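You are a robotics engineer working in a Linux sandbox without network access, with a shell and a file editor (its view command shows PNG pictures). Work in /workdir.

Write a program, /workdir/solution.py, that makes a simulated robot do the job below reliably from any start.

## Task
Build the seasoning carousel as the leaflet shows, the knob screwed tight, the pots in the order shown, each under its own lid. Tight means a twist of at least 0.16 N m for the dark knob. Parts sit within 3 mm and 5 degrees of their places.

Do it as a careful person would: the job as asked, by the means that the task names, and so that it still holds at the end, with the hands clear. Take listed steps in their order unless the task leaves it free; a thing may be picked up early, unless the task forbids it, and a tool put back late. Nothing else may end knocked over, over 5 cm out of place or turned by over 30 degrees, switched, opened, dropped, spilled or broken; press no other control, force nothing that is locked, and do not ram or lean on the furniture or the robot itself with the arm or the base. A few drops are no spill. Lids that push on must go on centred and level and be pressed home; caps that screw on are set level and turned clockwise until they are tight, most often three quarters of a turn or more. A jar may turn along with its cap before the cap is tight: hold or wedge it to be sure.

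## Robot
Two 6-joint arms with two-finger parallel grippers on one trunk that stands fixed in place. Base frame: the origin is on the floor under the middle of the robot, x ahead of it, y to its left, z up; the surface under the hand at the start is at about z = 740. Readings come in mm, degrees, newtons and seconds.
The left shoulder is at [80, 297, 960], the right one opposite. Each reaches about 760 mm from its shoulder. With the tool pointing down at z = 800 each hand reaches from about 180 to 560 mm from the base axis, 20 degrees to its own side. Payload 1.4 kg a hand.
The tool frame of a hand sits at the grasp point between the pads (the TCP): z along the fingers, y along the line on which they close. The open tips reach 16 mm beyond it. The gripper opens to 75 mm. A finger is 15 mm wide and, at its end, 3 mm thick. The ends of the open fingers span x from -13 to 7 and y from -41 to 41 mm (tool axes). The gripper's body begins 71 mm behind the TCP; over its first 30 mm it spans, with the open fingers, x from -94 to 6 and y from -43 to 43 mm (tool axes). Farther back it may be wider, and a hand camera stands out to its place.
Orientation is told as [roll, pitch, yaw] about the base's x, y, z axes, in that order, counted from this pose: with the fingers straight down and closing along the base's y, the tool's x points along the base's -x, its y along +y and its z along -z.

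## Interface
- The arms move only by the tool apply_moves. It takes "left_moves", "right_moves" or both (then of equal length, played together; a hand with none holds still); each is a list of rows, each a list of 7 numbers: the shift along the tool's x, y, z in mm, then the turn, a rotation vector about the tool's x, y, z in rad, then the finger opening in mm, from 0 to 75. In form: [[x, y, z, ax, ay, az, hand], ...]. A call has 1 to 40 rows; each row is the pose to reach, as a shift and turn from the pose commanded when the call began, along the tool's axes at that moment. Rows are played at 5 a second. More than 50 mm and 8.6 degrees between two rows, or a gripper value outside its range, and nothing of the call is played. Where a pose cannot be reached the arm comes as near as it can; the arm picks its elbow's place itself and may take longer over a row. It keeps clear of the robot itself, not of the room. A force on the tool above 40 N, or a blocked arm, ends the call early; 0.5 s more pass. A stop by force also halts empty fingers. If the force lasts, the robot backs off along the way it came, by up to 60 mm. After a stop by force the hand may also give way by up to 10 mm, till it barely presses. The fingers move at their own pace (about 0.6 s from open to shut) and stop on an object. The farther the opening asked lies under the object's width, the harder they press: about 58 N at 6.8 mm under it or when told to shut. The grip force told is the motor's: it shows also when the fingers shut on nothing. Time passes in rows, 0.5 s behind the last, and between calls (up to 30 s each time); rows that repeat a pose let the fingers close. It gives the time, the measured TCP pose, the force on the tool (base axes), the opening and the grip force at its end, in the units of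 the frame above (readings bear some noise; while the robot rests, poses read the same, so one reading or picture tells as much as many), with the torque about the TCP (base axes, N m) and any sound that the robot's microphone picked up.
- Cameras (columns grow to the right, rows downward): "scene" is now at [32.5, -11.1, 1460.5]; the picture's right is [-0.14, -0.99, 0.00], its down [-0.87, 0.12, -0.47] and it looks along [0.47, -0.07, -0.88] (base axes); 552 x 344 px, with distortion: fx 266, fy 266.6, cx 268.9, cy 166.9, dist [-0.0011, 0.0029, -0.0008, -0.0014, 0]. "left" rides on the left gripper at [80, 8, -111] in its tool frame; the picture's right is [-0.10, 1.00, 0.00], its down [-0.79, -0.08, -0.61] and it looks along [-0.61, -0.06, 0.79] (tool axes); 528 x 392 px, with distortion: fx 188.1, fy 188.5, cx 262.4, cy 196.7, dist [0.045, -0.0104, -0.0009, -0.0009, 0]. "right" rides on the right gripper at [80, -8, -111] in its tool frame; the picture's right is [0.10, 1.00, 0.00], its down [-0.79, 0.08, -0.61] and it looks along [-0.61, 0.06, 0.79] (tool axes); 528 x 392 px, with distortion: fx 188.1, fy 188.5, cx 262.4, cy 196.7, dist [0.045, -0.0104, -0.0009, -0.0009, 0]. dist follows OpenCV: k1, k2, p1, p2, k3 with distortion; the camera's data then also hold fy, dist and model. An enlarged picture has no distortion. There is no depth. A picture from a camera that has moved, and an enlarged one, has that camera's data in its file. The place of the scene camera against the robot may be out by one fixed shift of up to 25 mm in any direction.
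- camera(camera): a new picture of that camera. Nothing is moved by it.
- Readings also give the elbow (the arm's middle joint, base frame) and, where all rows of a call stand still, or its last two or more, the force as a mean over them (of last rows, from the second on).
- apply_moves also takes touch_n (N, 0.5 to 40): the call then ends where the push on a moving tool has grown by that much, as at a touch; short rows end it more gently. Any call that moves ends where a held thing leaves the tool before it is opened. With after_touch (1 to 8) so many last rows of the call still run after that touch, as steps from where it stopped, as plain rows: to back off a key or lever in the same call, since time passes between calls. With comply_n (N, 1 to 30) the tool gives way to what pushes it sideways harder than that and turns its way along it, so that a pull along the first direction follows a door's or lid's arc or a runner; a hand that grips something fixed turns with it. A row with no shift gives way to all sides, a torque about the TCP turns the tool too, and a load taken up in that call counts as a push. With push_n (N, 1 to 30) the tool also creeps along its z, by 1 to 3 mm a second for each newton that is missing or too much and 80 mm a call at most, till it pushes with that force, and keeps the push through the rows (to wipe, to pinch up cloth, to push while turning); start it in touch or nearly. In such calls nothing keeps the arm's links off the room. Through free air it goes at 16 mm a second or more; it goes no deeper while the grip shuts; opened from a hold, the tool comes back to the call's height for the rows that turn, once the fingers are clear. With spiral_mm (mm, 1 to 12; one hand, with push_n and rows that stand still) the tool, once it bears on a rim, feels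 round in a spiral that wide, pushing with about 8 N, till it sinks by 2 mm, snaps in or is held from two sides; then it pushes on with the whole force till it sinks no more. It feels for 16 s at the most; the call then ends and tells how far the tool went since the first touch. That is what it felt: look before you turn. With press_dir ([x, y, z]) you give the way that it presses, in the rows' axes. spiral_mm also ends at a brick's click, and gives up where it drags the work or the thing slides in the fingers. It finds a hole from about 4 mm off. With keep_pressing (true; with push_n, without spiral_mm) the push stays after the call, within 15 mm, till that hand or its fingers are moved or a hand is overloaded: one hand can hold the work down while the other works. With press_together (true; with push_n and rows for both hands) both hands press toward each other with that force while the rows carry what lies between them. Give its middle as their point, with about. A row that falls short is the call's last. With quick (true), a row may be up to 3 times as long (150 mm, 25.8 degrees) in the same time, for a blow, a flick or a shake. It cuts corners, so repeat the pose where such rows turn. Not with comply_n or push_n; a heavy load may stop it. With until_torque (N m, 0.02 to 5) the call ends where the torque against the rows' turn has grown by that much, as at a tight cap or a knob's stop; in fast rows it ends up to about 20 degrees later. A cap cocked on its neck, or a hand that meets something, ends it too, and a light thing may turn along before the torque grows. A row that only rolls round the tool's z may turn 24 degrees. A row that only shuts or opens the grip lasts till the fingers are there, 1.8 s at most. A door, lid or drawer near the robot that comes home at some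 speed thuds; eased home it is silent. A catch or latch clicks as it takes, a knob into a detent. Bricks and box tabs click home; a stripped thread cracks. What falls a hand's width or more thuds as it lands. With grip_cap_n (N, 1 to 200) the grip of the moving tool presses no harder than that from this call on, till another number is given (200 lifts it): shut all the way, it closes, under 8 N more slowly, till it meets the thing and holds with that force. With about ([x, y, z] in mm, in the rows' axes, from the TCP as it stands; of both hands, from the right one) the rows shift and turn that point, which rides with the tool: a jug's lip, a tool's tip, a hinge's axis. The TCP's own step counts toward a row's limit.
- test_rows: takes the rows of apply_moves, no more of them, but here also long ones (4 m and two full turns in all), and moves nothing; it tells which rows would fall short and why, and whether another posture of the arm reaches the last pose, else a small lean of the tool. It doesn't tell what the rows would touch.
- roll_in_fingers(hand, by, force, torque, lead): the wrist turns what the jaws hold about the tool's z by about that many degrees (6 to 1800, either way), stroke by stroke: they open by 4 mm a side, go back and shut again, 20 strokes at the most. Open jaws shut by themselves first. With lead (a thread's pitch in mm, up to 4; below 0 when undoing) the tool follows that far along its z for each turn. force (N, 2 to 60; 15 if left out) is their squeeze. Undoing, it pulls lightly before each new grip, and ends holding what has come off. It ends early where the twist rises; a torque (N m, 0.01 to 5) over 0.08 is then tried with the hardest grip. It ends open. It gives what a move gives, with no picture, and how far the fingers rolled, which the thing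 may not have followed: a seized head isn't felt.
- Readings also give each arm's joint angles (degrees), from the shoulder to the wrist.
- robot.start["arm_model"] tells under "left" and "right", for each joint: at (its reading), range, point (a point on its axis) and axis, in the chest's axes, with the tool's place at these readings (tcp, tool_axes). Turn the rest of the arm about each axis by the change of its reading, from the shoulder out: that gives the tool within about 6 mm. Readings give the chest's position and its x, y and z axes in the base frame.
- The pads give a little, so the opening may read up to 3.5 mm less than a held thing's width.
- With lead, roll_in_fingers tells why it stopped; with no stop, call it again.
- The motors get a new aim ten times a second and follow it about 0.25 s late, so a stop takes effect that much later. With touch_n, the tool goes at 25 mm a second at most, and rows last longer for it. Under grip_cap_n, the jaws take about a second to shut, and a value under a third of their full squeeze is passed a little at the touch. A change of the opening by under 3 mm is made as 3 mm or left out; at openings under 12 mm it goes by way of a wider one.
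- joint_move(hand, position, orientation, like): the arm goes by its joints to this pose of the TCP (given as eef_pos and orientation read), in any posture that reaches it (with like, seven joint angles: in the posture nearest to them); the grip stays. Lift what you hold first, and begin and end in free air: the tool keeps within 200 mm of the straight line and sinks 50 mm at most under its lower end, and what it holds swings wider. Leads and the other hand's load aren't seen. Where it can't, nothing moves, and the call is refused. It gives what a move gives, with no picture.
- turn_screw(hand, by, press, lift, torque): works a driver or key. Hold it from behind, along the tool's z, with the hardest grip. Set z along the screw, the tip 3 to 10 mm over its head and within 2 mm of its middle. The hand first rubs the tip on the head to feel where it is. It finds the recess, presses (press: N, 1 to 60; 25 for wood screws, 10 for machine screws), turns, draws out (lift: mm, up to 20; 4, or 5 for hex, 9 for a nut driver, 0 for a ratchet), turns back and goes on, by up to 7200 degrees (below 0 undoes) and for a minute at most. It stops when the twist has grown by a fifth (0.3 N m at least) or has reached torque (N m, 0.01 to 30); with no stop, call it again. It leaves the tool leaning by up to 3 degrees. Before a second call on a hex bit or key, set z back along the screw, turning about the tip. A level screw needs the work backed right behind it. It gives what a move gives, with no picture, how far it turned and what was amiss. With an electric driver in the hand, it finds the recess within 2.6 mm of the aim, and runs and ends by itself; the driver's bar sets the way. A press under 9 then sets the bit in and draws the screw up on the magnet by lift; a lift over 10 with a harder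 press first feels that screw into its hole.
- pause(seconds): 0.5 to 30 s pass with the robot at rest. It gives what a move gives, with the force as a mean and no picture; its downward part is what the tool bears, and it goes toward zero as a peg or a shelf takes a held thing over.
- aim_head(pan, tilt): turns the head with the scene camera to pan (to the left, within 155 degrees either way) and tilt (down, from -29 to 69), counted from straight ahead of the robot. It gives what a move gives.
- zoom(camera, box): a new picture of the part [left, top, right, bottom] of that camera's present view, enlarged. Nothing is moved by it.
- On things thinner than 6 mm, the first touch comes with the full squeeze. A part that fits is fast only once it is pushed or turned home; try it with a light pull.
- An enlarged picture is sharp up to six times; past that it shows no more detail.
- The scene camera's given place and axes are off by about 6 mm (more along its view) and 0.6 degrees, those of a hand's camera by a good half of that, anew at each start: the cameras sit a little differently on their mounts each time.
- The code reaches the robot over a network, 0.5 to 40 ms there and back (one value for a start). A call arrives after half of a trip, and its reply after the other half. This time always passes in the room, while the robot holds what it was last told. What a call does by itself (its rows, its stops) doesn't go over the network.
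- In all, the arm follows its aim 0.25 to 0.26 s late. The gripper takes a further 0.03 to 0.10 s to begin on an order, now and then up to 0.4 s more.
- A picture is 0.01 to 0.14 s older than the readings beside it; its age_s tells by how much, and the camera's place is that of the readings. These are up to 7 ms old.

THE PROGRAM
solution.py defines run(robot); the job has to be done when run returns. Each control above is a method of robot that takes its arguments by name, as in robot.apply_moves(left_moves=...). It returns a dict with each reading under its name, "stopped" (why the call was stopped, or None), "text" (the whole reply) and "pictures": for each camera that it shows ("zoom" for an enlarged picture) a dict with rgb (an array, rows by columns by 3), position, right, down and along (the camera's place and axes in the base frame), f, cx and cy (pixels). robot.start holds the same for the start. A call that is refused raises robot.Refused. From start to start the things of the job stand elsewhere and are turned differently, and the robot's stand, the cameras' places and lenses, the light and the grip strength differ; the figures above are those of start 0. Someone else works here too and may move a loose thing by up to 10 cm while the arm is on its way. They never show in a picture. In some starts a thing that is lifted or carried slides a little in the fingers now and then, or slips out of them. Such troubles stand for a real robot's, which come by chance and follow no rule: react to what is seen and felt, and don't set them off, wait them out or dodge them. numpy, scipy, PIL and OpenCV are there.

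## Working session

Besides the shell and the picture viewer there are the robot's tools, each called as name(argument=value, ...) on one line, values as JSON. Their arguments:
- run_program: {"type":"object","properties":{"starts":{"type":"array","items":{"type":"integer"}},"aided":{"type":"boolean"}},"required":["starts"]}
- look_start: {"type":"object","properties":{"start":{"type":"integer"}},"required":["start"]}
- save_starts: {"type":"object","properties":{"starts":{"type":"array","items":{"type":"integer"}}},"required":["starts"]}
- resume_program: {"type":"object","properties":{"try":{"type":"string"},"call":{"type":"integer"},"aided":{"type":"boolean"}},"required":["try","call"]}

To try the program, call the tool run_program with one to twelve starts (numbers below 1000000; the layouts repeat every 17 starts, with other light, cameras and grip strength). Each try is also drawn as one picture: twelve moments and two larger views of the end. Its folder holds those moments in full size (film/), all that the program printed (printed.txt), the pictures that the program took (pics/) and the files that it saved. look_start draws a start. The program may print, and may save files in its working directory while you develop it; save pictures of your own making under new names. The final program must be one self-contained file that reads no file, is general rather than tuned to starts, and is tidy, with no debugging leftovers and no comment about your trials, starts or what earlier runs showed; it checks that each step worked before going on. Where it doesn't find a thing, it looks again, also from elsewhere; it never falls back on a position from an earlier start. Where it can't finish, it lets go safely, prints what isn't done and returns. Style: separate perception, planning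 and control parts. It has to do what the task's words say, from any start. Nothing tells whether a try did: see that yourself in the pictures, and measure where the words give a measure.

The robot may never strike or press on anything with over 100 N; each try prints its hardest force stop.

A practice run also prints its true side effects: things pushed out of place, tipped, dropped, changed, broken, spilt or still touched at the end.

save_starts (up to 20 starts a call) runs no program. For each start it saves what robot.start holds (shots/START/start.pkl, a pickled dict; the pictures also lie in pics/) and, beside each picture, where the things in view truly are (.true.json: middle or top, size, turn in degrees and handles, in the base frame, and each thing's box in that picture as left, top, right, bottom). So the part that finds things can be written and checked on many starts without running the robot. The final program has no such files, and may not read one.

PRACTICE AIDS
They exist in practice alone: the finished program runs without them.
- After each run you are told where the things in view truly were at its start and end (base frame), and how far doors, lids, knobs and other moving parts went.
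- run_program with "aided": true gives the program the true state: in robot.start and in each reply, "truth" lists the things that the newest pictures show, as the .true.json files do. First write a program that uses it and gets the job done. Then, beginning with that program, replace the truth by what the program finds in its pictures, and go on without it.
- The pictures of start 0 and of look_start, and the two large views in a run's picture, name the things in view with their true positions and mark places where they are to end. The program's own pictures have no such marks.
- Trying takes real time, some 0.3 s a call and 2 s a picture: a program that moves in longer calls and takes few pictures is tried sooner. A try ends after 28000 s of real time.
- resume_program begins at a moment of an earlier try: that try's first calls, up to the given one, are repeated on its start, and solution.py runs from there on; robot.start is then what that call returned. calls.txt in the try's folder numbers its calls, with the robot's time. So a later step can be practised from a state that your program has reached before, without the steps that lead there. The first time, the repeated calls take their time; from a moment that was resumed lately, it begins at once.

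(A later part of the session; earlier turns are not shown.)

```bash
cd /workdir && cat src/e_plan.py
```

```text
# =====================================================================================
# Planning: which hand takes a part, how it holds it, and by which way it goes
# =====================================================================================

# width between the pads; height of the fingertips over the part's foot, as a rule and for a hand that leans far out;
# height over its seat at which it enters; how far off its middle may be there; and its mass in kg
Handling = collections.namedtuple("Handling", "width tip high entry tolerance mass")
HANDLING = {
    "bush": Handling(20.0, 33.0, 43.0, 73.0, 1.0, 0.12),
    "cage": Handling(32.0, 9.5, 12.0, 48.0, 0.8, 0.11),
    "ball": Handling(20.0, 2.0, 4.5, 12.0, 1.5, 0.03),
    "platter": Handling(42.0, 12.0, 17.0, 33.0, 0.8, 0.35),
    "knob": Handling(29.0, 12.0, 21.0, 11.0, 0.8, 0.04),
    "pot": Handling(45.0, 22.0, 31.0, 6.5, 0.9, 0.06),
    "lid": Handling(15.0, 16.3, 18.0, 6.5, 1.0, 0.02),
}
PLATFORM = (182.0, 470.0, 853.0)  # the front, half width and top of the space that the robot's own body takes
FLOOR = TABLE + 34  # a hand on its way stays over small things that may have been moved since they were seen
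MIDDLE = np.array([380.0, 0.0, TABLE])  # both hands reach this well
FINGER_ROOM = 9.0
DIP = 9 * DEG  # a lid goes in with its far edge dipped
SHORT = {"lid": 2.5, "knob": 1.8}  # how far short of its seat a part begins to go in: a soft arm gives way outward
AZIMUTHS = np.arange(-180, 180, 10) * DEG
LEANS = np.arange(-12, 70, 3) * DEG
AXES = np.array([[leaning(azimuth, lean) for lean in LEANS] for azimuth in AZIMUTHS])
# A ball may also be taken with the hand rolled, which lifts the camera off the table and reaches farther.
ROLLED = np.hstack([AXES[:, LEANS > 52 * DEG] @ rotation(UP * roll * DEG) for roll in (-36, -28, 28, 36)])
# A fallen part may be pinched across its axis from any side; these are along its own axes.
ALL_ROUND = np.array([[leaning(azimuth, lean * DEG) for lean in range(-180, 180, 3)] for azimuth in AZIMUTHS])

# A hand, the tool's axes with which it picks the part and those with which it sets it down, and where.
Move = collections.namedtuple("Move", "cost arm part pick put seat")


def grasp_poses(kind, position, axes):
    """Tool poses with given axes (any array of them) that pinch a part standing at a position.

    A hand that leans far out pinches higher and with the ends of its pads, to keep its camera off the table.
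    """
    sine, slope, cosine = -axes[..., 2, 0], np.abs(axes[..., 2, 1]), -axes[..., 2, 2]
    handling, far = HANDLING[kind], np.clip((np.arcsin(np.hypot(sine, slope)) - 42 * DEG) / (12 * DEG), 0, 1)
    pinched, along = 8 - 2.5 * far, 1.5 * sine + 1.5 * far
    depth = np.minimum(16 - (pinched - (7 - along) * np.abs(sine) - slope * handling.width / 2) / cosine, 13)
    height = handling.tip + far * (handling.high - handling.tip) + pinched
    tools = np.tile(np.eye(4), axes.shape[:-2] + (1, 1))
    tools[..., :3, :3] = axes
    tools[..., :3, 3] = (position + UP * height[..., None] - axes[..., 0] * along[..., None]
                         - axes[..., 2] * depth[..., None])
    return tools


def turning_grasps(part, axes):
    """Tool poses with given axes that pinch a part however it lies: near its top if they come from that side."""
    axis, half = part.pose[:3, 2], part.shape.height / 2
    height = half + (half - 7) * np.clip(-2 * axes[..., 2] @ axis, 0, 1)
    tools = np.tile(np.eye(4), axes.shape[:-2] + (1, 1))
    tools[..., :3, :3] = axes
    tools[..., :3, 3] = part.position + axis * height[..., None] - 11 * axes[..., 2]
    return tools


def picking_pose(part, axes):
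    """The tool pose with given axes that takes a part, which may also stand askew or have fallen over."""
    pinched = UP * (HANDLING[part.kind].tip + 6)
    if part.fallen:
        return turning_grasps(part, axes)
    return grasp_poses(part.kind, apply(part.pose, pinched) - pinched, axes)


def between_pads(place):
    """A part's pose in the tool's frame once the jaws have centred it and set it square to them."""
    axis = place[:3, 2]
    middle = place[:3, 3] + axis * ((PAD_MIDDLE - place[:3, 3]) @ axis)
    return turned(shifted(place, (0, -middle[1], 0)), np.cross(axis, axis * (1, 0, 1)), middle * (1, 0, 1))


def opening_for(kind, axes):
    """How wide the jaws open to take a part: less if they slope, as one finger then comes near the table."""
    return round(HANDLING[kind].width + 2 * FINGER_ROOM * (1 - np.abs(axes[..., 2, 1]).max()))


def placing_pose(part, seat, axes):
    """The tool pose, with axes near the given ones, at which a held part stands level on a seat."""
    tool, shape = pose(axes=axes), part.shape
    if not shape.sphere:
        axis = seat.pose[:3, 2] if seat.fallen else UP
        tool = turned(tool, np.cross((tool @ part.local)[:3, 2], axis), np.zeros(3))
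    if part.kind == "platter" and seat.parent:
        tool = turned(tool, UP * wrap(yaw_of(seat.pose) - yaw_of(tool @ part.local), shape.period), np.zeros(3))
    return shifted(tool, seat.position + UP * shape.sphere - apply(tool @ part.local, UP * shape.sphere))


def dips(seat):
    return seat.kind == "lid" and seat.parent is not None


def entering_pose(part, seat, axes):
    """The placing pose as a part begins to go in."""
    tool = placing_pose(part, seat, axes)
    jaws = tool[:3, 1]
    if dips(seat):
        tool = shifted(turned(tool, DIP * jaws, seat.position), 3 * UP)
    return shifted(tool, SHORT.get(seat.kind, 0.0) * np.cross(UP, jaws)) if seat.parent else tool


@functools.lru_cache(maxsize=None)
def hand_cloud(hand, opening, spacing):
    """Points all over the hand, along the tool's axes."""
    pieces = hand_pieces(hand, opening)
    points = np.vstack([np.linspace(a, b, int(np.linalg.norm(a - b) / spacing) + 2)
                        for piece in pieces for a, b in itertools.combinations(piece, 2)])
    return np.vstack(pieces + [points[np.unique(np.round(points / spacing), axis=0, return_index=True)[1]]])


def clearance(hand, opening, tools, things):
    """For each tool pose, the room round the hand as a share of the room that it should have."""
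    cloud = hand_cloud(hand, opening, 9.0)
    wanted = np.clip(5 + 0.07 * (16 - cloud[:, 2]), 5, 12)
    points = cloud @ tools[:, :3, :3].transpose(0, 2, 1) + tools[:, None, :3, 3]
    points[..., 2] += 5 * (cloud[:, 2] > 0)
    which, index = np.nonzero(points[..., 2] < TABLE + 115)
    points = points[which, index]
    room = points[:, 2] - TABLE
    for body in things:
        place, reach = body.pose, max(body.shape.radius, body.shape.height) + 15
        x, y = place[:2, 3]
        near = np.flatnonzero((np.abs(points[:, 0] - x) < reach) & (np.abs(points[:, 1] - y) < reach))
        if len(near):
            room[near] = np.minimum(room[near], body.shape.distance(apply(inverse(place), points[near])))
    result = np.ones(len(tools))
    np.minimum.at(result, which, room / wanted[index])
    return result


def platform_lift(arm, cloud, joints, margin):
    """How far the hand must rise, at each of some postures, to keep a margin from the robot's own platform."""
    tools = arm.kinematics.forward(joints)
    x, y, z = np.moveaxis(cloud @ tools[:, :3, :3].transpose(0, 2, 1) + tools[:, None, :3, 3], -1, 0)
    over = (x < PLATFORM[0] + margin) & (np.abs(y) < PLATFORM[1] + margin)
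    return np.maximum((PLATFORM[2] + margin - z) * over, 0).max(axis=1, initial=0)


def shortfall(value, wanted):
    return np.maximum(1 - value / wanted, 0) ** 2


def pose_costs(arm, kind, tools, things, rise, care):
    """How awkward each tool pose is, with a straight rise above it; infinite where it can't be had.

    Care weighs the want of precision in an arm that is stretched out.
    """
    joints, slack = arm.model.joints(tools)
    above = tools.copy()
    above[..., 2, 3] += rise
    risen, risen_slack = arm.model.joints(above)
    slack = np.minimum(slack, risen_slack + 3 * DEG)
    able = slack > 3 * DEG
    opening, room = opening_for(kind, tools), np.zeros(able.shape)
    near = able & (tools[..., 0, 3] < PLATFORM[0] + 220)
    cramped = np.zeros(able.shape)
    for margin in (4, 10, 18):
        cramped[near] += platform_lift(arm, hand_cloud(arm.hand, opening, 14.0), joints[near], margin) > 0
    able &= cramped < 3
    room[able] = clearance(arm.hand, opening, tools[able], things)
    bend = np.minimum(arm.kinematics.bend(joints), arm.kinematics.bend(risen))
    lean = np.arcsin(-tools[..., 2, 0])
    costs = (4 * shortfall(slack, 25 * DEG) + 16 * care * shortfall(bend, 48 * DEG) + 25 * shortfall(bend, 30 * DEG)
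             + 12 * shortfall(room, 1) + cramped ** 2
             + ((lean - 15 * DEG) / (45 * DEG)) ** 2 + 0.3 * (joints[..., 5] / (90 * DEG)) ** 2)
    return np.where(able & (room > 0.15), costs, np.inf)


def cheapest(moves):
    return min((move for move in moves if np.isfinite(move.cost)), key=lambda move: move.cost, default=None)


class Planner:
    """Chooses among hands, grasps and stops on the way, for the things as they stand now."""

    RELAY = 3.0

    def __init__(self, arms, world, things=None):
        self.arms, self.world, self.things, self.tables = arms, world, things or world.things, {}
        self.carousel = Body(world.base.pose, kind="carousel")

    def _pick_costs(self, arm, part):
        def costs_of(axes):
            return pose_costs(arm, part.kind, grasp_poses(part.kind, part.position, axes), self.things, 50.0, 0.3)
        costs = costs_of(AXES)
        if part.shape.sphere and costs.min() > self.RELAY:
            return np.hstack([AXES, ROLLED]), np.hstack([costs, costs_of(ROLLED)])
        return AXES, costs

    def _put_costs(self, arm, part, seat):
        axes, things = AXES, [body for body in self.things if body is not part] + [seat]
        if part.kind == "platter":
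            axes = rotation(UP * (yaw_of(seat.pose) - yaw_of(part.pose))) @ axes
        tools = grasp_poses(part.kind, seat.position + UP * release_height(part.kind, seat), axes)
        costs = pose_costs(arm, part.kind, tools, things, 50 + entry_height(seat), 2.5 if seat.parent else 0.3)
        if dips(seat):
            steps = round(DIP / (LEANS[1] - LEANS[0]))
            costs = np.maximum(costs, np.pad(costs, ((0, 0), (steps, 0)), constant_values=np.inf)[:, :-steps])
        return axes, costs

    def _turning_costs(self, arm, part, spot):
        axes, things = spot.pose[:3, :3] @ ALL_ROUND, [body for body in self.things if body is not part] + [spot]
        from_above = (axes[..., 2, 2] < -0.3) & (np.abs(axes[..., 2, 1]) < 0.53)
        costs = np.full(from_above.shape, np.inf)
        costs[from_above] = pose_costs(arm, part.kind, turning_grasps(spot, axes[from_above]), things, 50.0, 0.3)
        return axes, costs

    def _costs(self, arm, part, spot):
        """The tool's axes and their costs, by azimuth and lean, for holding a part where it is or on a seat."""
        if (arm, spot) not in self.tables:
            self.tables[arm, spot] = (self._turning_costs(arm, part, spot) if part.fallen else
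                                      self._pick_costs(arm, part) if spot is part else self._put_costs(arm, part, spot))
        return self.tables[arm, spot]

    def _direct(self, arm, part, start, seat):
        (pick_axes, pick), (put_axes, put) = self._costs(arm, part, start), self._costs(arm, part, seat)
        if part.shape.sphere:
            a, b = (np.unravel_index(costs.argmin(), costs.shape) for costs in (pick, put))
            return Move(pick[a] + put[b], arm, part, pick_axes[a], put_axes[b], seat)
        total = pick[:, None] + put[None]
        if part.kind == "platter" and seat.parent and start.parent is None:
            total[np.abs(wrap(AZIMUTHS[:, None] - AZIMUTHS, part.shape.period)) > DEG] = np.inf
        a, b, lean = np.unravel_index(total.argmin(), total.shape)
        return Move(total[a, b, lean], arm, part, pick_axes[a, lean], put_axes[b, lean], seat)

    def _best(self, part, start, seat):
        return min((self._direct(arm, part, start, seat) for arm in self.arms), key=lambda move: move.cost)

    def _ease(self, part, spot=None):
        """The cost of the best grasp of a part, where it is or on another spot."""
        return min(self._costs(arm, part, spot or part)[1].min() for arm in self.arms)

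    def free_spots(self, part, near, count):
        """Roomy places for a part where the table is known to be, near a point and apart from one another."""
        grid = itertools.product(np.arange(230.0 + part.shape.radius, 700, 15), np.arange(-600.0, 601, 15))
        spots = np.array([(*spot, TABLE) for spot in grid if cv2.pointPolygonTest(self.world.ground, spot, False) > 0])
        room = np.min([np.linalg.norm(spots[:, :2] - body.position[:2], axis=1) - body.shape.radius
                       for body in [*self.things, self.carousel] if body is not part], axis=0) - part.shape.radius
        costs = np.where(room > 15, np.linalg.norm(spots - near, axis=1) + 3 * np.maximum(55 - room, 0), np.inf)
        chosen = []
        while len(chosen) < count and np.isfinite(costs.min()):
            spot = spots[costs.argmin()]
            chosen.append(Body(upright(spot, yaw_of(part.pose)), kind=part.kind))
            costs[np.linalg.norm(spots - spot, axis=1) < 60] = np.inf
        return chosen

    def _by_way_of(self, part, stops, seats):
        """The best first move of two that bring a part to one of some seats, with the cost of both."""
        moves = [self._best(part, part, stop) for stop in stops]
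        return [move._replace(cost=move.cost + min(self._best(part, move.seat, seat).cost for seat in seats) + self.RELAY)
                for move in moves if np.isfinite(move.cost)]

    def next_move(self, parts, seats):
        """The best move that brings one of some like parts to one of some seats, or else nearer to it."""
        moves = [self._best(part, part, seat) for part in parts for seat in seats]
        if min(move.cost for move in moves) > self.RELAY:
            part = min(parts, key=self._ease)
            moves += self._by_way_of(part, self.free_spots(part, MIDDLE, 5), seats)
        return cheapest(moves)

    def righting(self, part):
        """The best move that stands a fallen part up on the table, or else lays it so that the next one can."""
        seats = [seat for y in (-200, 0, 200) for seat in self.free_spots(part, MIDDLE + (0, y, 0), 2)]
        stops = [Body(lying(part.shape, seat.position, heading, FALLEN[part.kind][0]), kind=part.kind)
                 for seat in seats[::2] for heading in AZIMUTHS[::3]]
        return cheapest([self._best(part, part, seat) for seat in seats] + self._by_way_of(part, stops, seats))

    def clearing(self, parts):
        """A move that takes one of some parts away from where the finished carousel would shut it in, if need be."""
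        for part in parts:
            if np.linalg.norm(part.position - self.carousel.position) < 300:
                later = Planner(self.arms, self.world, [part, self.carousel])
                loss = later._ease(part) - Planner(self.arms, self.world, [part])._ease(part)
                note("loss", part.name, "%.1f" % loss, level=2)  # dbg
                if loss > self.RELAY / 2:
                    moves = [self._best(part, part, spot) for spot in self.free_spots(part, MIDDLE, 8)]
                    move = min(moves, key=lambda move: move.cost + 2 * later._ease(part, move.seat), default=None)
                    if move and move.cost < later._ease(part) + 1:
                        return move
        return None

    def set_aside(self, move):
        """The move that sets a held part down on the table instead, with the grip that the hand has."""
        arm, part, moves = move.arm, move.part, []
        lean = np.abs(np.sin(LEANS) + move.put[2, 0]).argmin()
        for spot in self.free_spots(part, np.array([450.0, 200.0 * arm.side, TABLE]), 12):
            axes, costs = (table[:, lean] for table in self._costs(arm, part, spot))
            moves.append(move._replace(cost=costs.min(), put=axes[costs.argmin()], seat=spot))
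        return min(moves, key=lambda option: option.cost, default=move)

    def stroke(self, part):
        """The best hand for turning a part clockwise where it stands, and the tool's axes along one stroke."""
        options = []
        for arm, count in itertools.product(self.arms, range(4, 15)):
            axes, costs = self._costs(arm, part, part)
            worst = np.max([np.roll(costs, k, axis=0) for k in range(count + 1)], axis=0)
            first, lean = np.unravel_index(worst.argmin(), worst.shape)
            sweep = [rotation(-UP * angle) @ axes[first, lean] for angle in np.arange(10 * count + 1, step=5) * DEG]
            options.append((worst.min() + 15 / count, arm, np.array(sweep)))
        cost, arm, sweep = min(options, key=lambda option: option[0])
        return (arm, sweep) if np.isfinite(cost) else None


def entry_height(seat):
    """How far over a seat its part first meets the rim or the spindle that guides it."""
    return HANDLING[seat.kind].entry if seat.parent else 0.0


def release_height(kind, seat):
    """How far over its seat a part is let go: the fingers can't follow a ball into the cage."""
    return 11.5 if kind == "ball" and seat.parent is not None and seat.parent.kind == "cage" else 0.0


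def route(arm, goal, things, side, over):
    """Tool poses from the hand's present one to a goal: up, across just clear of all things, and down.

    It keeps a margin to their sides and one over their tops, which grows where the arm is stretched and less exact.
    It rises early and sinks late where the reach allows.
    """
    start, hub = arm.tool.pose, arm.kinematics.points[0]
    shares = np.linspace(0, 1, int(np.linalg.norm(goal[:3, 3] - start[:3, 3]) / 12) + 10)
    places = start[:3, 3] + shares[:, None] * (goal[:3, 3] - start[:3, 3])
    rays = places[:, :2] - hub[:2]
    radii, bearings = np.linalg.norm(rays, axis=1), np.arctan2(rays[:, 1], rays[:, 0])
    nearest = np.interp(shares, (0, 1), np.minimum(radii[[0, -1]], 300))
    places[:, :2] = hub[:2] + unit(rays) * np.maximum(radii, nearest)[:, None]
    ends = [upright((0, 0, 0), -bearings[k]) @ pose(axes=end[:3, :3]) for k, end in ((0, start), (-1, goal))]
    tools = np.array([upright(place, bearing) @ blend(*ends, share)
                      for place, bearing, share in zip(places, bearings, shares)])
    cloud = hand_cloud(arm.hand, 10 * np.ceil(max(arm.opening, arm.grip) / 10), 25.0)
    if arm.held:
        radius = arm.held.shape.radius
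        disc = np.vstack([ring(r, int(r / 3) + 6) for r in np.arange(radius, 0, -18)])
        cloud = np.vstack([cloud, apply(arm.held.local, np.c_[disc, np.zeros(len(disc))])])
    points = (cloud @ tools[:, :3, :3].transpose(0, 2, 1) + tools[:, None, :3, 3]).reshape(-1, 3)
    ground = np.full(len(points), FLOOR)
    for body in things:
        if body is not arm.held:
            ground = np.maximum(ground, body.summit(points, side))
    lifts = (ground + over - points[:, 2]).reshape(len(tools), -1).max(axis=1) + 0.12 * np.maximum(radii - 520, 0)
    least = places[:, 2] + np.maximum(lifts, platform_lift(arm, cloud, arm.model.joints(tools)[0], 15))
    along = np.r_[0, np.cumsum(np.linalg.norm(np.diff(places[:, :2], axis=0), axis=1) + 1.0)]
    apart = np.abs(along[:, None] - along)
    heights = (least - 1.2 * apart).max(axis=1)
    tools[:, 2, 3] = np.maximum(heights, (places[:, 2] + lifts - 0.15 * apart).max(axis=1))
    heights = np.where(arm.model.joints(tools)[1] > 2 * DEG, tools[:, 2, 3], heights)
    tools[:, 2, 3] = np.minimum(np.maximum.accumulate(heights), np.maximum.accumulate(heights[::-1])[::-1])
    return np.vstack([straight(start, tools[0]), tools, straight(tools[-1], goal)])


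def straight(start, goal):
    count = int(np.linalg.norm(goal[:3, 3] - start[:3, 3]) / 8) + 2
    return np.array([blend(start, goal, share) for share in np.linspace(0, 1, count)])
```

```bash
cd /workdir && cat src/g_job.py
```

```text
class Eyes:
    """Keeps what is known of the room, and of the hands' true places, up to date with the cameras."""

    # Poses of the left hand (mirrored for the right one): its place, and its azimuth and lean in degrees.
    LOOKOUTS = (((400, 150, 930), -24, 10), ((430, 400, 900), -15, 25), ((520, 0, 900), -8, 30))
    SEARCH = (((330, 120, 900), -20, 0), ((380, 420, 900), 10, 10),
              ((600, 400, 900), 5, 35), ((620, 170, 900), -35, 35))
    HEAD_AIMS = ((0, 55), (6, 52), (-6, 57))
    FINGER_BOX = [176, 140, 352, 270]
    HEAD_SPREAD = np.array([13, 13, 18, 0.012, 0.012, 0.012])

    def __init__(self, robot, arms, world):
        self.robot, self.arms, self.world = robot, arms, world
        self.head = self.order = None

    def first_survey(self):
        """Finds the things and reads the leaflet; turns the head and tries again if that or the base doesn't show."""
        for pan, tilt in self.HEAD_AIMS:
            self.world.clear()
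            self.head = Head(self.robot, pan, tilt)
            view = self.head.panorama()
            self.world.find_missing(view, self.HEAD_SPREAD, 30.0, fallen=False)
            self.order = read_leaflet(view)
            note("survey, missing", [body.name for body in self.world.missing], self.order)  # dbg
            show(view, self.world.things, "survey")  # dbg
            dump(DEV.job, None, [view], {})  # dbg
            if self.order and self.world.base.local is not None:
                return
        raise Trouble("the base or the leaflet isn't to be seen")

    def survey(self, seated):
        """Parks the arms, checks the loose things and some seated ones, and looks for what is missing."""
        world = self.world
        for arm in self.arms:
            arm.park(world.things)
        view = self.head.panorama()
        dump(DEV.job, None, [view], {})  # dbg
        world.verify(view, self.HEAD_SPREAD / 100, seated)
        lost = [body.name for body in world.missing]  # dbg
        world.find_missing(view, self.HEAD_SPREAD / 100)
        note("survey, lost", lost, "missing", [body.name for body in world.missing])  # dbg
        show(view, world.things, "survey")  # dbg

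    def _visit(self, arm, lookout):
        (x, y, z), azimuth, lean = lookout
        goal = pose((x, y * arm.side, z), leaning(azimuth * arm.side * DEG, lean * DEG))
        arm.travel(route(arm, goal, self.world.things, 30, 40))
        arm.rest()

    def calibrate(self, arm):
        """Learns where a hand and its camera truly are, from a few looks over the table."""
        mounted = False
        for lookout in self.LOOKOUTS:
            self._visit(arm, lookout)
            mounted = mounted or calibrate_mount(arm.view(self.FINGER_BOX), arm.tool, arm.opening)
            self.look(arm, {})
        arm.park(self.world.things)

    def search(self, wanted):
        """Looks for missing parts from elsewhere, with the hands' cameras."""
        for arm in self.arms:
            for lookout in self.SEARCH:
                if any(part.local is not None for part in wanted):
                    break
                self._visit(arm, lookout)
                fit = self.look(arm, {})
                if fit:
                    self.world.find_missing(fit.views[0], np.zeros(6))
            arm.park(self.world.things)

    def _fit(self, arm, loose, from_head):
        views, things = [arm.view()], self.world.things
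        arm.cover(views[0], 2)
        if from_head is not None:
            views.append(self.head.close_up(from_head.position, from_head.shape.radius + 25))
            arm.cover(views[1], 5)
            loose = {**loose, self.head.camera: self.HEAD_SPREAD / 200}
        spread = arm.model.spread(arm.joints)
        doubt = np.sqrt(np.diag(spread)[3:].max())
        dump(DEV.job, arm, views, loose)  # dbg
        before = {body: body.pose for body in [arm.tool, *loose]}  # dbg
        if doubt > 0.7 * DEG:
            fixed = [body for body in things if body is not arm.held]
            arm.tool.local = search_turn(views[0], fixed, min(3 * doubt, 10 * DEG)) @ arm.tool.local
        platter = self.world.platter
        if platter in loose and platter.parent is self.world.base:
            search_spin(views[:1], platter, things)
        fit = fit_with_search(lambda: Fit(views, things, {arm.tool: spread, **loose}, reaches=(12, 9, 6, 4, 3, 2, 2)),
                              things, arm.held or from_head)
        note("look %.2f %d" % (fit.agreement(), sum(fit.support.values())), *["| %s %.2f %s" % (body.name, fit.agreement(body) if body.kind else fit.surprise(body), twist_between(before[body], body.pose) / np.r_[1, 1, 1, DEG, DEG, DEG]) for body in before if body is not self.head.camera and body.kind != "base"])  # dbg
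        for view in views:  # dbg
            show(view, things, "look")  # dbg
        return fit

    def look(self, arm, loose, from_head=None):
        """Sets a hand's pose and those of some loose things right by the hand's camera; gives the fit, if it is good.

        A picture that is far from what was expected may have caught the arm before it was at rest, and is taken again.
        """
        before = {body: body.local for body in [self.head.camera, *loose]}
        for attempt in range(3):
            if attempt == 2:
                arm.model.loosen()
            fit = self._fit(arm, loose, from_head)
            moved = [None] + [body for body in fit.samples if body.parent is None]
            agreement = max(fit.agreement(*(other for other in fit.samples if body not in other.lineage()))
                            for body in moved)
            if agreement > 0.55 and (attempt or fit.surprise(arm.tool) < 4):
                arm.model.learn(arm.joints, arm.tool.pose, fit.spread(arm.tool))
                return fit
            for body, local in before.items():
                body.local = local
            arm.rest()
        return None


# =====================================================================================
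# Control: handling the parts
# =====================================================================================

class Hands:
    """Takes parts up, sets them on their seats and screws the knob down, checking each by sight and touch."""

    TIGHT = 0.25  # N m beyond the joints' friction
    SCREW_GRIP = 36.0  # N; the pads slip on the knob at about 0.35 N m

    def __init__(self, arms, world, eyes):
        self.arms, self.world, self.eyes = arms, world, eyes
        self.doubted, self.grip_doubt = set(), 1.0

    def approach(self, arm, goal):
        for other in self.arms:
            if other is not arm:
                other.park(self.world.things)
        arm.travel(route(arm, goal, self.world.things, 15, 30 if arm.held else 18))

    def watch(self, arm, loose, needed, from_head=None):
        """Looks with a hand's camera, and makes sure that a thing on the table still is where it was."""
        fit = self.eyes.look(arm, loose, from_head)
        if not fit:
            raise Trouble(f"the {arm.hand} camera doesn't show what it should")
        stack = self.world.stack(needed)
        note("watch", needed.name, "%.2f" % fit.agreement(*stack), level=2)  # dbg
        shows = sum(fit.samples.get(body, 0) for body in stack) >= 10
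        if shows and fit.agreement(*stack) < 0.35 - 0.2 * (needed in self.doubted):
            self.doubted.add(needed)
            raise Trouble(f"the {needed.name} isn't where it was")
        return fit

    def check_place(self, arm, part):
        """Looks at a loose part under the hand, and makes sure that neither it nor a thing near it was moved."""
        fit = self.watch(arm, {part: resting_spread(part.pose, 1.5)}, part, None if part.shape.sphere else part)
        for body in fit.samples:
            near = np.linalg.norm(body.position - part.position) < body.shape.radius + 150
            if near and body.parent is None and body not in self.doubted \
                    and fit.samples[body] > 12 and fit.agreement(*self.world.stack(body)) < 0.2:
                self.doubted.add(body)
                raise Trouble(f"the {body.name} isn't where it was")

    def pick(self, move):
        """Comes down on a part, looking and correcting on the way, and shuts the fingers till they hold it."""
        arm, part, handling = move.arm, move.part, HANDLING[move.part.kind]

        def grasp(height):
            return shifted(picking_pose(part, move.pick), UP * height)

        def look_at_part():
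            self.check_place(arm, part)
            joints, slack = arm.model.joints(grasp(0))
            if slack < 0 or arm.kinematics.bend(joints) < least_bend:
                raise Trouble(f"the {part.name} lies farther out than it seemed")
        least_bend = min(arm.kinematics.bend(arm.model.joints(grasp(0))[0]) - 4 * DEG, 22 * DEG)
        over, opening = part.shape.height - handling.tip, opening_for(part.kind, move.pick)
        arm.grip = opening
        self.approach(arm, grasp(over + 22))
        for height in (over + 6, over / 2):
            look_at_part()
            arm.aim(grasp(height), PAD_MIDDLE)
            arm.settle(grasp(height), PAD_MIDDLE, 2.5)
        for _ in range(3):
            arm.aim(grasp(0), PAD_MIDDLE)
            arm.settle(grasp(0), PAD_MIDDLE, 1.5)
            note("grasp off", arm.offset(grasp(0), PAD_MIDDLE))  # dbg
            before = arm.tool.pose
            arm.set_grip(handling.width - 9, grip_cap_n=200)
            note("width", arm.opening, arm.reply[arm.hand + "_finger_force"], arm.offset(grasp(0), PAD_MIDDLE))  # dbg
            if abs(arm.opening + 1.5 - handling.width) < 3.5 and np.linalg.norm(arm.offset(grasp(0), PAD_MIDDLE)) < 9:
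                break
            arm.set_grip(opening, relax=True)
            look_at_part()
        else:
            raise Trouble(f"the fingers missed the {part.name}")
        part.attach(arm.tool)
        part.local = between_pads(part.local)
        arm.hold(part)
        self.grip_doubt = max(np.linalg.norm(arm.offset(before, PAD_MIDDLE)) / 2.5, 1.0)
        self.doubted.clear()

    def align(self, move):
        """Brings a held part over its seat, looking and correcting on the way down; tells whether it got there."""
        arm, part, seat, handling = move.arm, move.part, move.seat, HANDLING[move.part.kind]
        tolerance = handling.tolerance if seat.parent else 4.0

        def goal(height):
            return shifted(entering_pose(part, seat, move.put), UP * (entry_height(seat) + height))
        height = 36 if part.shape.radius > 30 and seat.parent else 24
        self.approach(arm, goal(height))
        for turn in range(6):
            if not arm.holds:
                raise Trouble(f"the {part.name} slipped out")
            loose = {part: grip_spread(part, 0.5 if turn else self.grip_doubt), **support_spreads(seat)}
            self.watch(arm, loose, seat.lineage()[-1], part if seat.parent and not part.shape.sphere else None)
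            point = apply(part.local, UP * part.shape.sphere)
            offset = arm.offset(goal(height), point)
            note("align", height, offset, "tilt %.1f" % (tilt_of(part.pose) / DEG))  # dbg
            askew = 0.0 if part.shape.sphere else tilt_of(inverse(goal(height) @ part.local) @ part.pose)
            aside = np.linalg.norm(offset[:2])
            if height <= 6 and aside < tolerance + 0.15 * turn and askew < (2.5 + 0.5 * turn) * DEG:
                break
            height = 13 if height > 13 and aside > 4 else 5
            arm.aim(goal(height), point)
            arm.settle(goal(height), point, tolerance, 2)
            if height == 5 and tolerance > 1.2:
                break
        return np.linalg.norm(arm.offset(goal(height), point)[:2]) < tolerance + 2

    def lower(self, move):
        """Lets a held part straight down, in steps short enough to meet a rim gently; tells whether it went in."""
        arm, part, seat = move.arm, move.part, move.seat
        point = apply(part.local, UP * part.shape.sphere)
        if release_height(part.kind, seat):
            goal = shifted(placing_pose(part, seat, move.put), UP * release_height(part.kind, seat))
            arm.aim(goal, point)
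            arm.settle(goal, point, 1.8)
            note("release at", arm.offset(goal, point))  # dbg
            return np.linalg.norm(arm.offset(goal, point)[:2]) < 4

        def height(tool):
            return apply(tool, point)[2] - part.shape.sphere - seat.position[2]
        level, end = arm.tool.pose, -2.0
        if dips(seat):
            level = placing_pose(part, seat, move.put)
            dipped = shifted(entering_pose(part, seat, move.put), UP * (entry_height(seat) - 4.5))
            forward = np.cross(dipped[:3, 1], UP)
            arm.slide(dipped, 30, free=False)
            note("dipped", arm.offset(dipped, point), arm.reply[arm.hand + "_force"])  # dbg
            arm.slide(shifted(dipped, forward * (SHORT["lid"] + 2.5) - UP * 2), 20, free=False)
            note("forward", part.position - seat.position, arm.reply[arm.hand + "_force"])  # dbg
        for stop in [*np.arange(entry_height(seat) - 7, end + 4, -18), end]:
            arm.slide(shifted(level, UP * (stop - height(level))), free=False)
            reached = height(arm.tool.pose)
            note("lower to %.1f: %.1f" % (stop, reached), (part.position - seat.position)[:2], arm.reply[arm.hand + "_force"])  # dbg
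            if reached > max(stop, 0) + 4:
                return not seat.parent or reached < entry_height(seat) - 8
        return True

    def release(self, arm, part):
        """Opens the fingers and lifts them off a part."""
        arm.set_grip(HANDLING[part.kind].width + 2 * FINGER_ROOM - 4, relax=True)
        arm.hold(None)
        if part.parent is arm.tool:
            part.attach(None)
        arm.slide(shifted(arm.tool.pose, UP * (part.shape.height - HANDLING[part.kind].tip + 15)), 100)

    def check_seat(self, move):
        """Looks whether a part sits on its seat; one that doesn't stays loose where it is."""
        arm, part, seat = move.arm, move.part, move.seat
        part.local = seat.pose if seat.fallen else upright(seat.position, yaw_of(part.pose))
        if not seat.parent:
            self.eyes.look(arm, {part: resting_spread(part.pose, 2.5)})
            return
        part.attach(seat.parent)
        if part.shape.sphere:
            return
        fit = self.eyes.look(arm, {part: [2, 2, 3, 3 * DEG, 3 * DEG, 3 * DEG], **support_spreads(seat)}, part)
        offset = part.position - seat.position
        note("seated", part.name, offset, "tilt %.1f" % (tilt_of(part.pose) / DEG))  # dbg
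        if not fit or fit.agreement(part) < 0.4:
            raise Trouble(f"the {part.name} doesn't show on its seat")
        if np.linalg.norm(offset * (0.7, 0.7, 1)) > 3 or tilt_of(part.pose) > 5 * DEG:
            part.attach(None)
            raise Trouble(f"the {part.name} isn't home")
        part.local = seat.local @ upright((0, 0, 0), yaw_of(part.local))

    def put(self, move):
        """Sets a held part on its seat; one that meets a rim is lifted and aimed again."""
        for _ in range(4):
            if self.align(move) and self.lower(move):
                break
        else:
            raise Trouble(f"the {move.part.name} doesn't go in")
        self.release(move.arm, move.part)
        self.check_seat(move)

    def stroke(self, arm, knob, sweep, grip):
        """Turns the knob by one sweep and goes back open; gives the twist, infinite if the pads rolled off."""
        width, grasps = HANDLING["knob"].width, grasp_poses("knob", knob.position, sweep)
        arm.settle(grasps[0], PAD_MIDDLE, 1.5)
        arm.set_grip(width - 9, grip_cap_n=grip)
        if abs(arm.opening - width) > 3:
            raise Trouble("the fingers missed the knob")
        twist = np.inf
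        with contextlib.suppress(Trouble):
            arm.travel(grasps, 200, free=False)
            if np.linalg.norm(arm.offset(grasps[-1], PAD_MIDDLE)[:2]) < 7:
                twist = arm.twist(knob.position)
        note("stroke", len(sweep), grip, "twist %.2f" % twist, "z %.1f" % (knob.local[2, 3] - 66.8), arm.offset(grasps[-1], PAD_MIDDLE), arm.opening, arm.reply[arm.hand + "_finger_force"], "lead5 %.1f" % (arm.lead[5] / DEG))  # dbg
        arm.set_grip(width + 14, relax=True)
        arm.travel(grasps[(sweep * arm.tool.pose[:3, :3]).sum(axis=(1, 2)).argmax()::-1], 240)
        return twist

    def tighten(self, arm, knob, sweep):
        """Runs the knob down with long strokes; once it is stiff, short ones tighten it and measure the twist.

        What the first strokes feel, while the knob still runs free, is the arm's own friction.
        """
        loose, short = {knob: [0, 0, 1.2, 0, 0, 0]}, sweep[:6]
        arm.grip = HANDLING["knob"].width + 14
        self.approach(arm, shifted(grasp_poses("knob", knob.position, sweep[0]), UP * 35))
        self.watch(arm, loose, self.world.base)
        felt, firm, stiff, grip = [], 0, False, self.SCREW_GRIP
        for count in range(int(10 * 360 / (5 * len(sweep) - 5)) + 25):
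            if count % 4 == 3:
                self.watch(arm, {**loose, **support_spreads(knob)}, self.world.base)
            felt.append(self.stroke(arm, knob, short if stiff else sweep, grip))
            twist = felt[-1] - min(np.median(felt[:8]), 0.15)
            firm = firm + 1 if stiff and self.TIGHT < twist < np.inf else 0
            if firm == 2:
                break
            if stiff and 0.5 * self.TIGHT < twist <= self.TIGHT:
                grip = min(grip + 8, 60)
            stiff = twist > 0.45 * self.TIGHT
        self.release(arm, knob)
        self.eyes.look(arm, loose, knob)
        note("knob z %.1f" % (knob.local[2, 3] - 66.8), firm)  # dbg
        if firm < 2 or knob.local[2, 3] > SEAT_HEIGHTS["knob"] + 3:
            raise Trouble("the knob doesn't screw home")


# =====================================================================================
# The job
# =====================================================================================

class Job:
    """Works through the leaflet's steps, and takes up again those that didn't hold."""

    SETBACKS = 12

    def __init__(self, robot):
        self.robot, self.world = robot, World()
        self.arms = [Arm(robot, hand) for hand in HANDS]
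        self.eyes = Eyes(robot, self.arms, self.world)
        self.hands = Hands(self.arms, self.world, self.eyes)
        self.move, self.unchecked, self.tight = None, [], False

    def steps(self):
        """The leaflet's steps, each as a list of groups of like parts; the far pots come first."""
        world, order = self.world, self.eyes.order or dict.fromkeys(HUES, 0.0)
        colours = sorted(order, key=lambda colour: -np.cos(order[colour]))
        return [[[world.bush]], [[world.cage]], [world.balls], [[world.platter]], [[world.knob]],
                [[world.pots[colour]] for colour in colours], [[world.lids[colour]] for colour in colours]]

    def seats(self, part):
        """The free seats that a part may take."""
        world = self.world
        if part.kind == "ball":
            taken = [ball.local[:2, 3] for ball in world.balls if ball.parent]
            return [seat_on(world.cage, "ball", hole) for hole in HOLES
                    if not any(np.allclose(spot, hole, atol=5) for spot in taken)]
        if part.kind == "pot":
            placed = [pot for pot in world.pots.values() if pot.parent is world.platter]
            turn = -yaw_of(world.platter.pose)
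            if placed:
                turn = np.arctan2(placed[0].local[1, 3], placed[0].local[0, 3]) - self.eyes.order[placed[0].colour]
            direction = rotation(UP * (self.eyes.order[part.colour] + turn))[:2, 0]
            return [seat_on(world.platter, "pot", POCKETS[(POCKETS @ direction).argmax()])]
        return [seat_on(world.pots[part.colour] if part.kind == "lid" else world.base, part.kind)]

    def seek(self, parts):
        """Looks for missing parts with the hands and with the head in turn, till one of them shows."""
        for look_again in (lambda: self.eyes.search(parts), self.inspect) * 2:
            look_again()
            if any(part.local is not None for part in parts):
                return
        raise DeadEnd(f"the {parts[0].name} isn't to be seen")

    def bring(self, parts):
        """Makes the next move that brings one of some like parts to its seat."""
        found = [part for part in parts if part.local is not None]
        if not found:
            self.seek(parts)
            return
        world, planner, move = self.world, Planner(self.arms, self.world), None
        if world.platter in parts:
            move = planner.clearing([body for body in world.loose
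                                     if body.kind in ("knob", "pot", "lid") and body not in self.unchecked])
        elif found[0].fallen:
            move = planner.righting(found[0])
        move = move or planner.next_move(found, self.seats(found[0]))
        if move is None:
            raise DeadEnd(f"the {found[0].name} is out of reach")
        note("MOVE", move.part.name, move.arm.hand, "cost %.1f" % move.cost, describe(move.pick), describe(move.put), move.part.position, "->", move.seat.position)  # dbg
        self.move = move
        self.hands.pick(move)
        self.unchecked.append(move.part)
        self.hands.put(move)

    def screw(self):
        plan = Planner(self.arms, self.world).stroke(self.world.knob)
        if plan is None:
            raise DeadEnd("the knob is out of reach")
        arm, sweep = plan
        note("SCREW", arm.hand, describe(sweep[0]), describe(sweep[-1]))  # dbg
        self.hands.tighten(arm, self.world.knob, sweep)
        self.tight = True

    def inspect(self):
        """Surveys the table, with the parts that were set down since the last time and the tops of the pots."""
        world = self.world
        lids = [lid for lid in world.lids.values() if lid in world.things]
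        tops = lids + [pot for pot in world.pots.values()
                       if pot.parent and all(np.linalg.norm((lid.position - pot.position)[:2]) > 20 for lid in lids)]
        self.eyes.survey({*self.unchecked, *tops})
        self.unchecked = []

    def advance(self):
        """Does the next thing that is still to do; tells whether there was one."""
        for step in self.steps():
            for group in step:
                parts = [part for part in group if part.parent is None]
                if parts:
                    self.bring(parts)
                    return True
            if any(part in self.unchecked for group in step for part in group):
                self.inspect()
                return True
            if step[0][0] is self.world.knob and not self.tight:
                self.screw()
                return True
        return False

    def free_hands(self):
        """Sets down what a hand still holds; a part that has left the hand over its seat is looked for there."""
        for arm in self.arms:
            part, move = arm.held, self.move
            if part and arm.holds:
                with contextlib.suppress(Trouble):
                    self.hands.put(Planner(self.arms, self.world).set_aside(move))
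            if arm.held:
                over_seat = np.linalg.norm((part.position - move.seat.position)[:2]) < 12
                self.hands.release(arm, part)
                if over_seat:
                    with contextlib.suppress(Trouble):
                        self.hands.check_seat(move)
                else:
                    self.world.forget(part)
            if arm.grip < arm.opening - 3:
                arm.set_grip(arm.opening + 12, relax=True)

    def prepare(self):
        for arm in self.arms:
            arm.set_command(arm.park_pose)
            arm.parked = True
        self.eyes.first_survey()
        for arm in self.arms[::-1]:
            self.eyes.calibrate(arm)

    def build(self):
        """Goes on till all is done; after too many setbacks, raises the last of them."""
        setbacks, upset = 0, False
        while True:
            try:
                if upset:
                    self.free_hands()
                    self.inspect()
                    upset = False
                checkpoint(self)  # dbg
                if not self.advance():
                    return
            except (Trouble, self.robot.Refused) as trouble:
                note("TROUBLE", trouble)  # dbg
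                setbacks, upset = setbacks + 1, True
                if setbacks > self.SETBACKS or isinstance(trouble, DeadEnd):
                    raise

    def withdraw(self):
        with contextlib.suppress(Trouble, self.robot.Refused):
            self.free_hands()
        for arm in self.arms:
            with contextlib.suppress(Trouble, self.robot.Refused):
                arm.park(self.world.things)

    def undone(self):
        parts = [part.name for step in self.steps() for group in step for part in group if part.parent is None]
        return parts + ["tightening the knob"] * (not self.tight)


def run(robot):
    job = Job(robot)
    DEV.job = job  # dbg
    try:
        job.prepare()
        job.build()
        print("The carousel is built.")
    except (Trouble, robot.Refused) as trouble:
        job.withdraw()
        print(f"Gave up: {trouble}. Not done: {', '.join(job.undone())}.")
```

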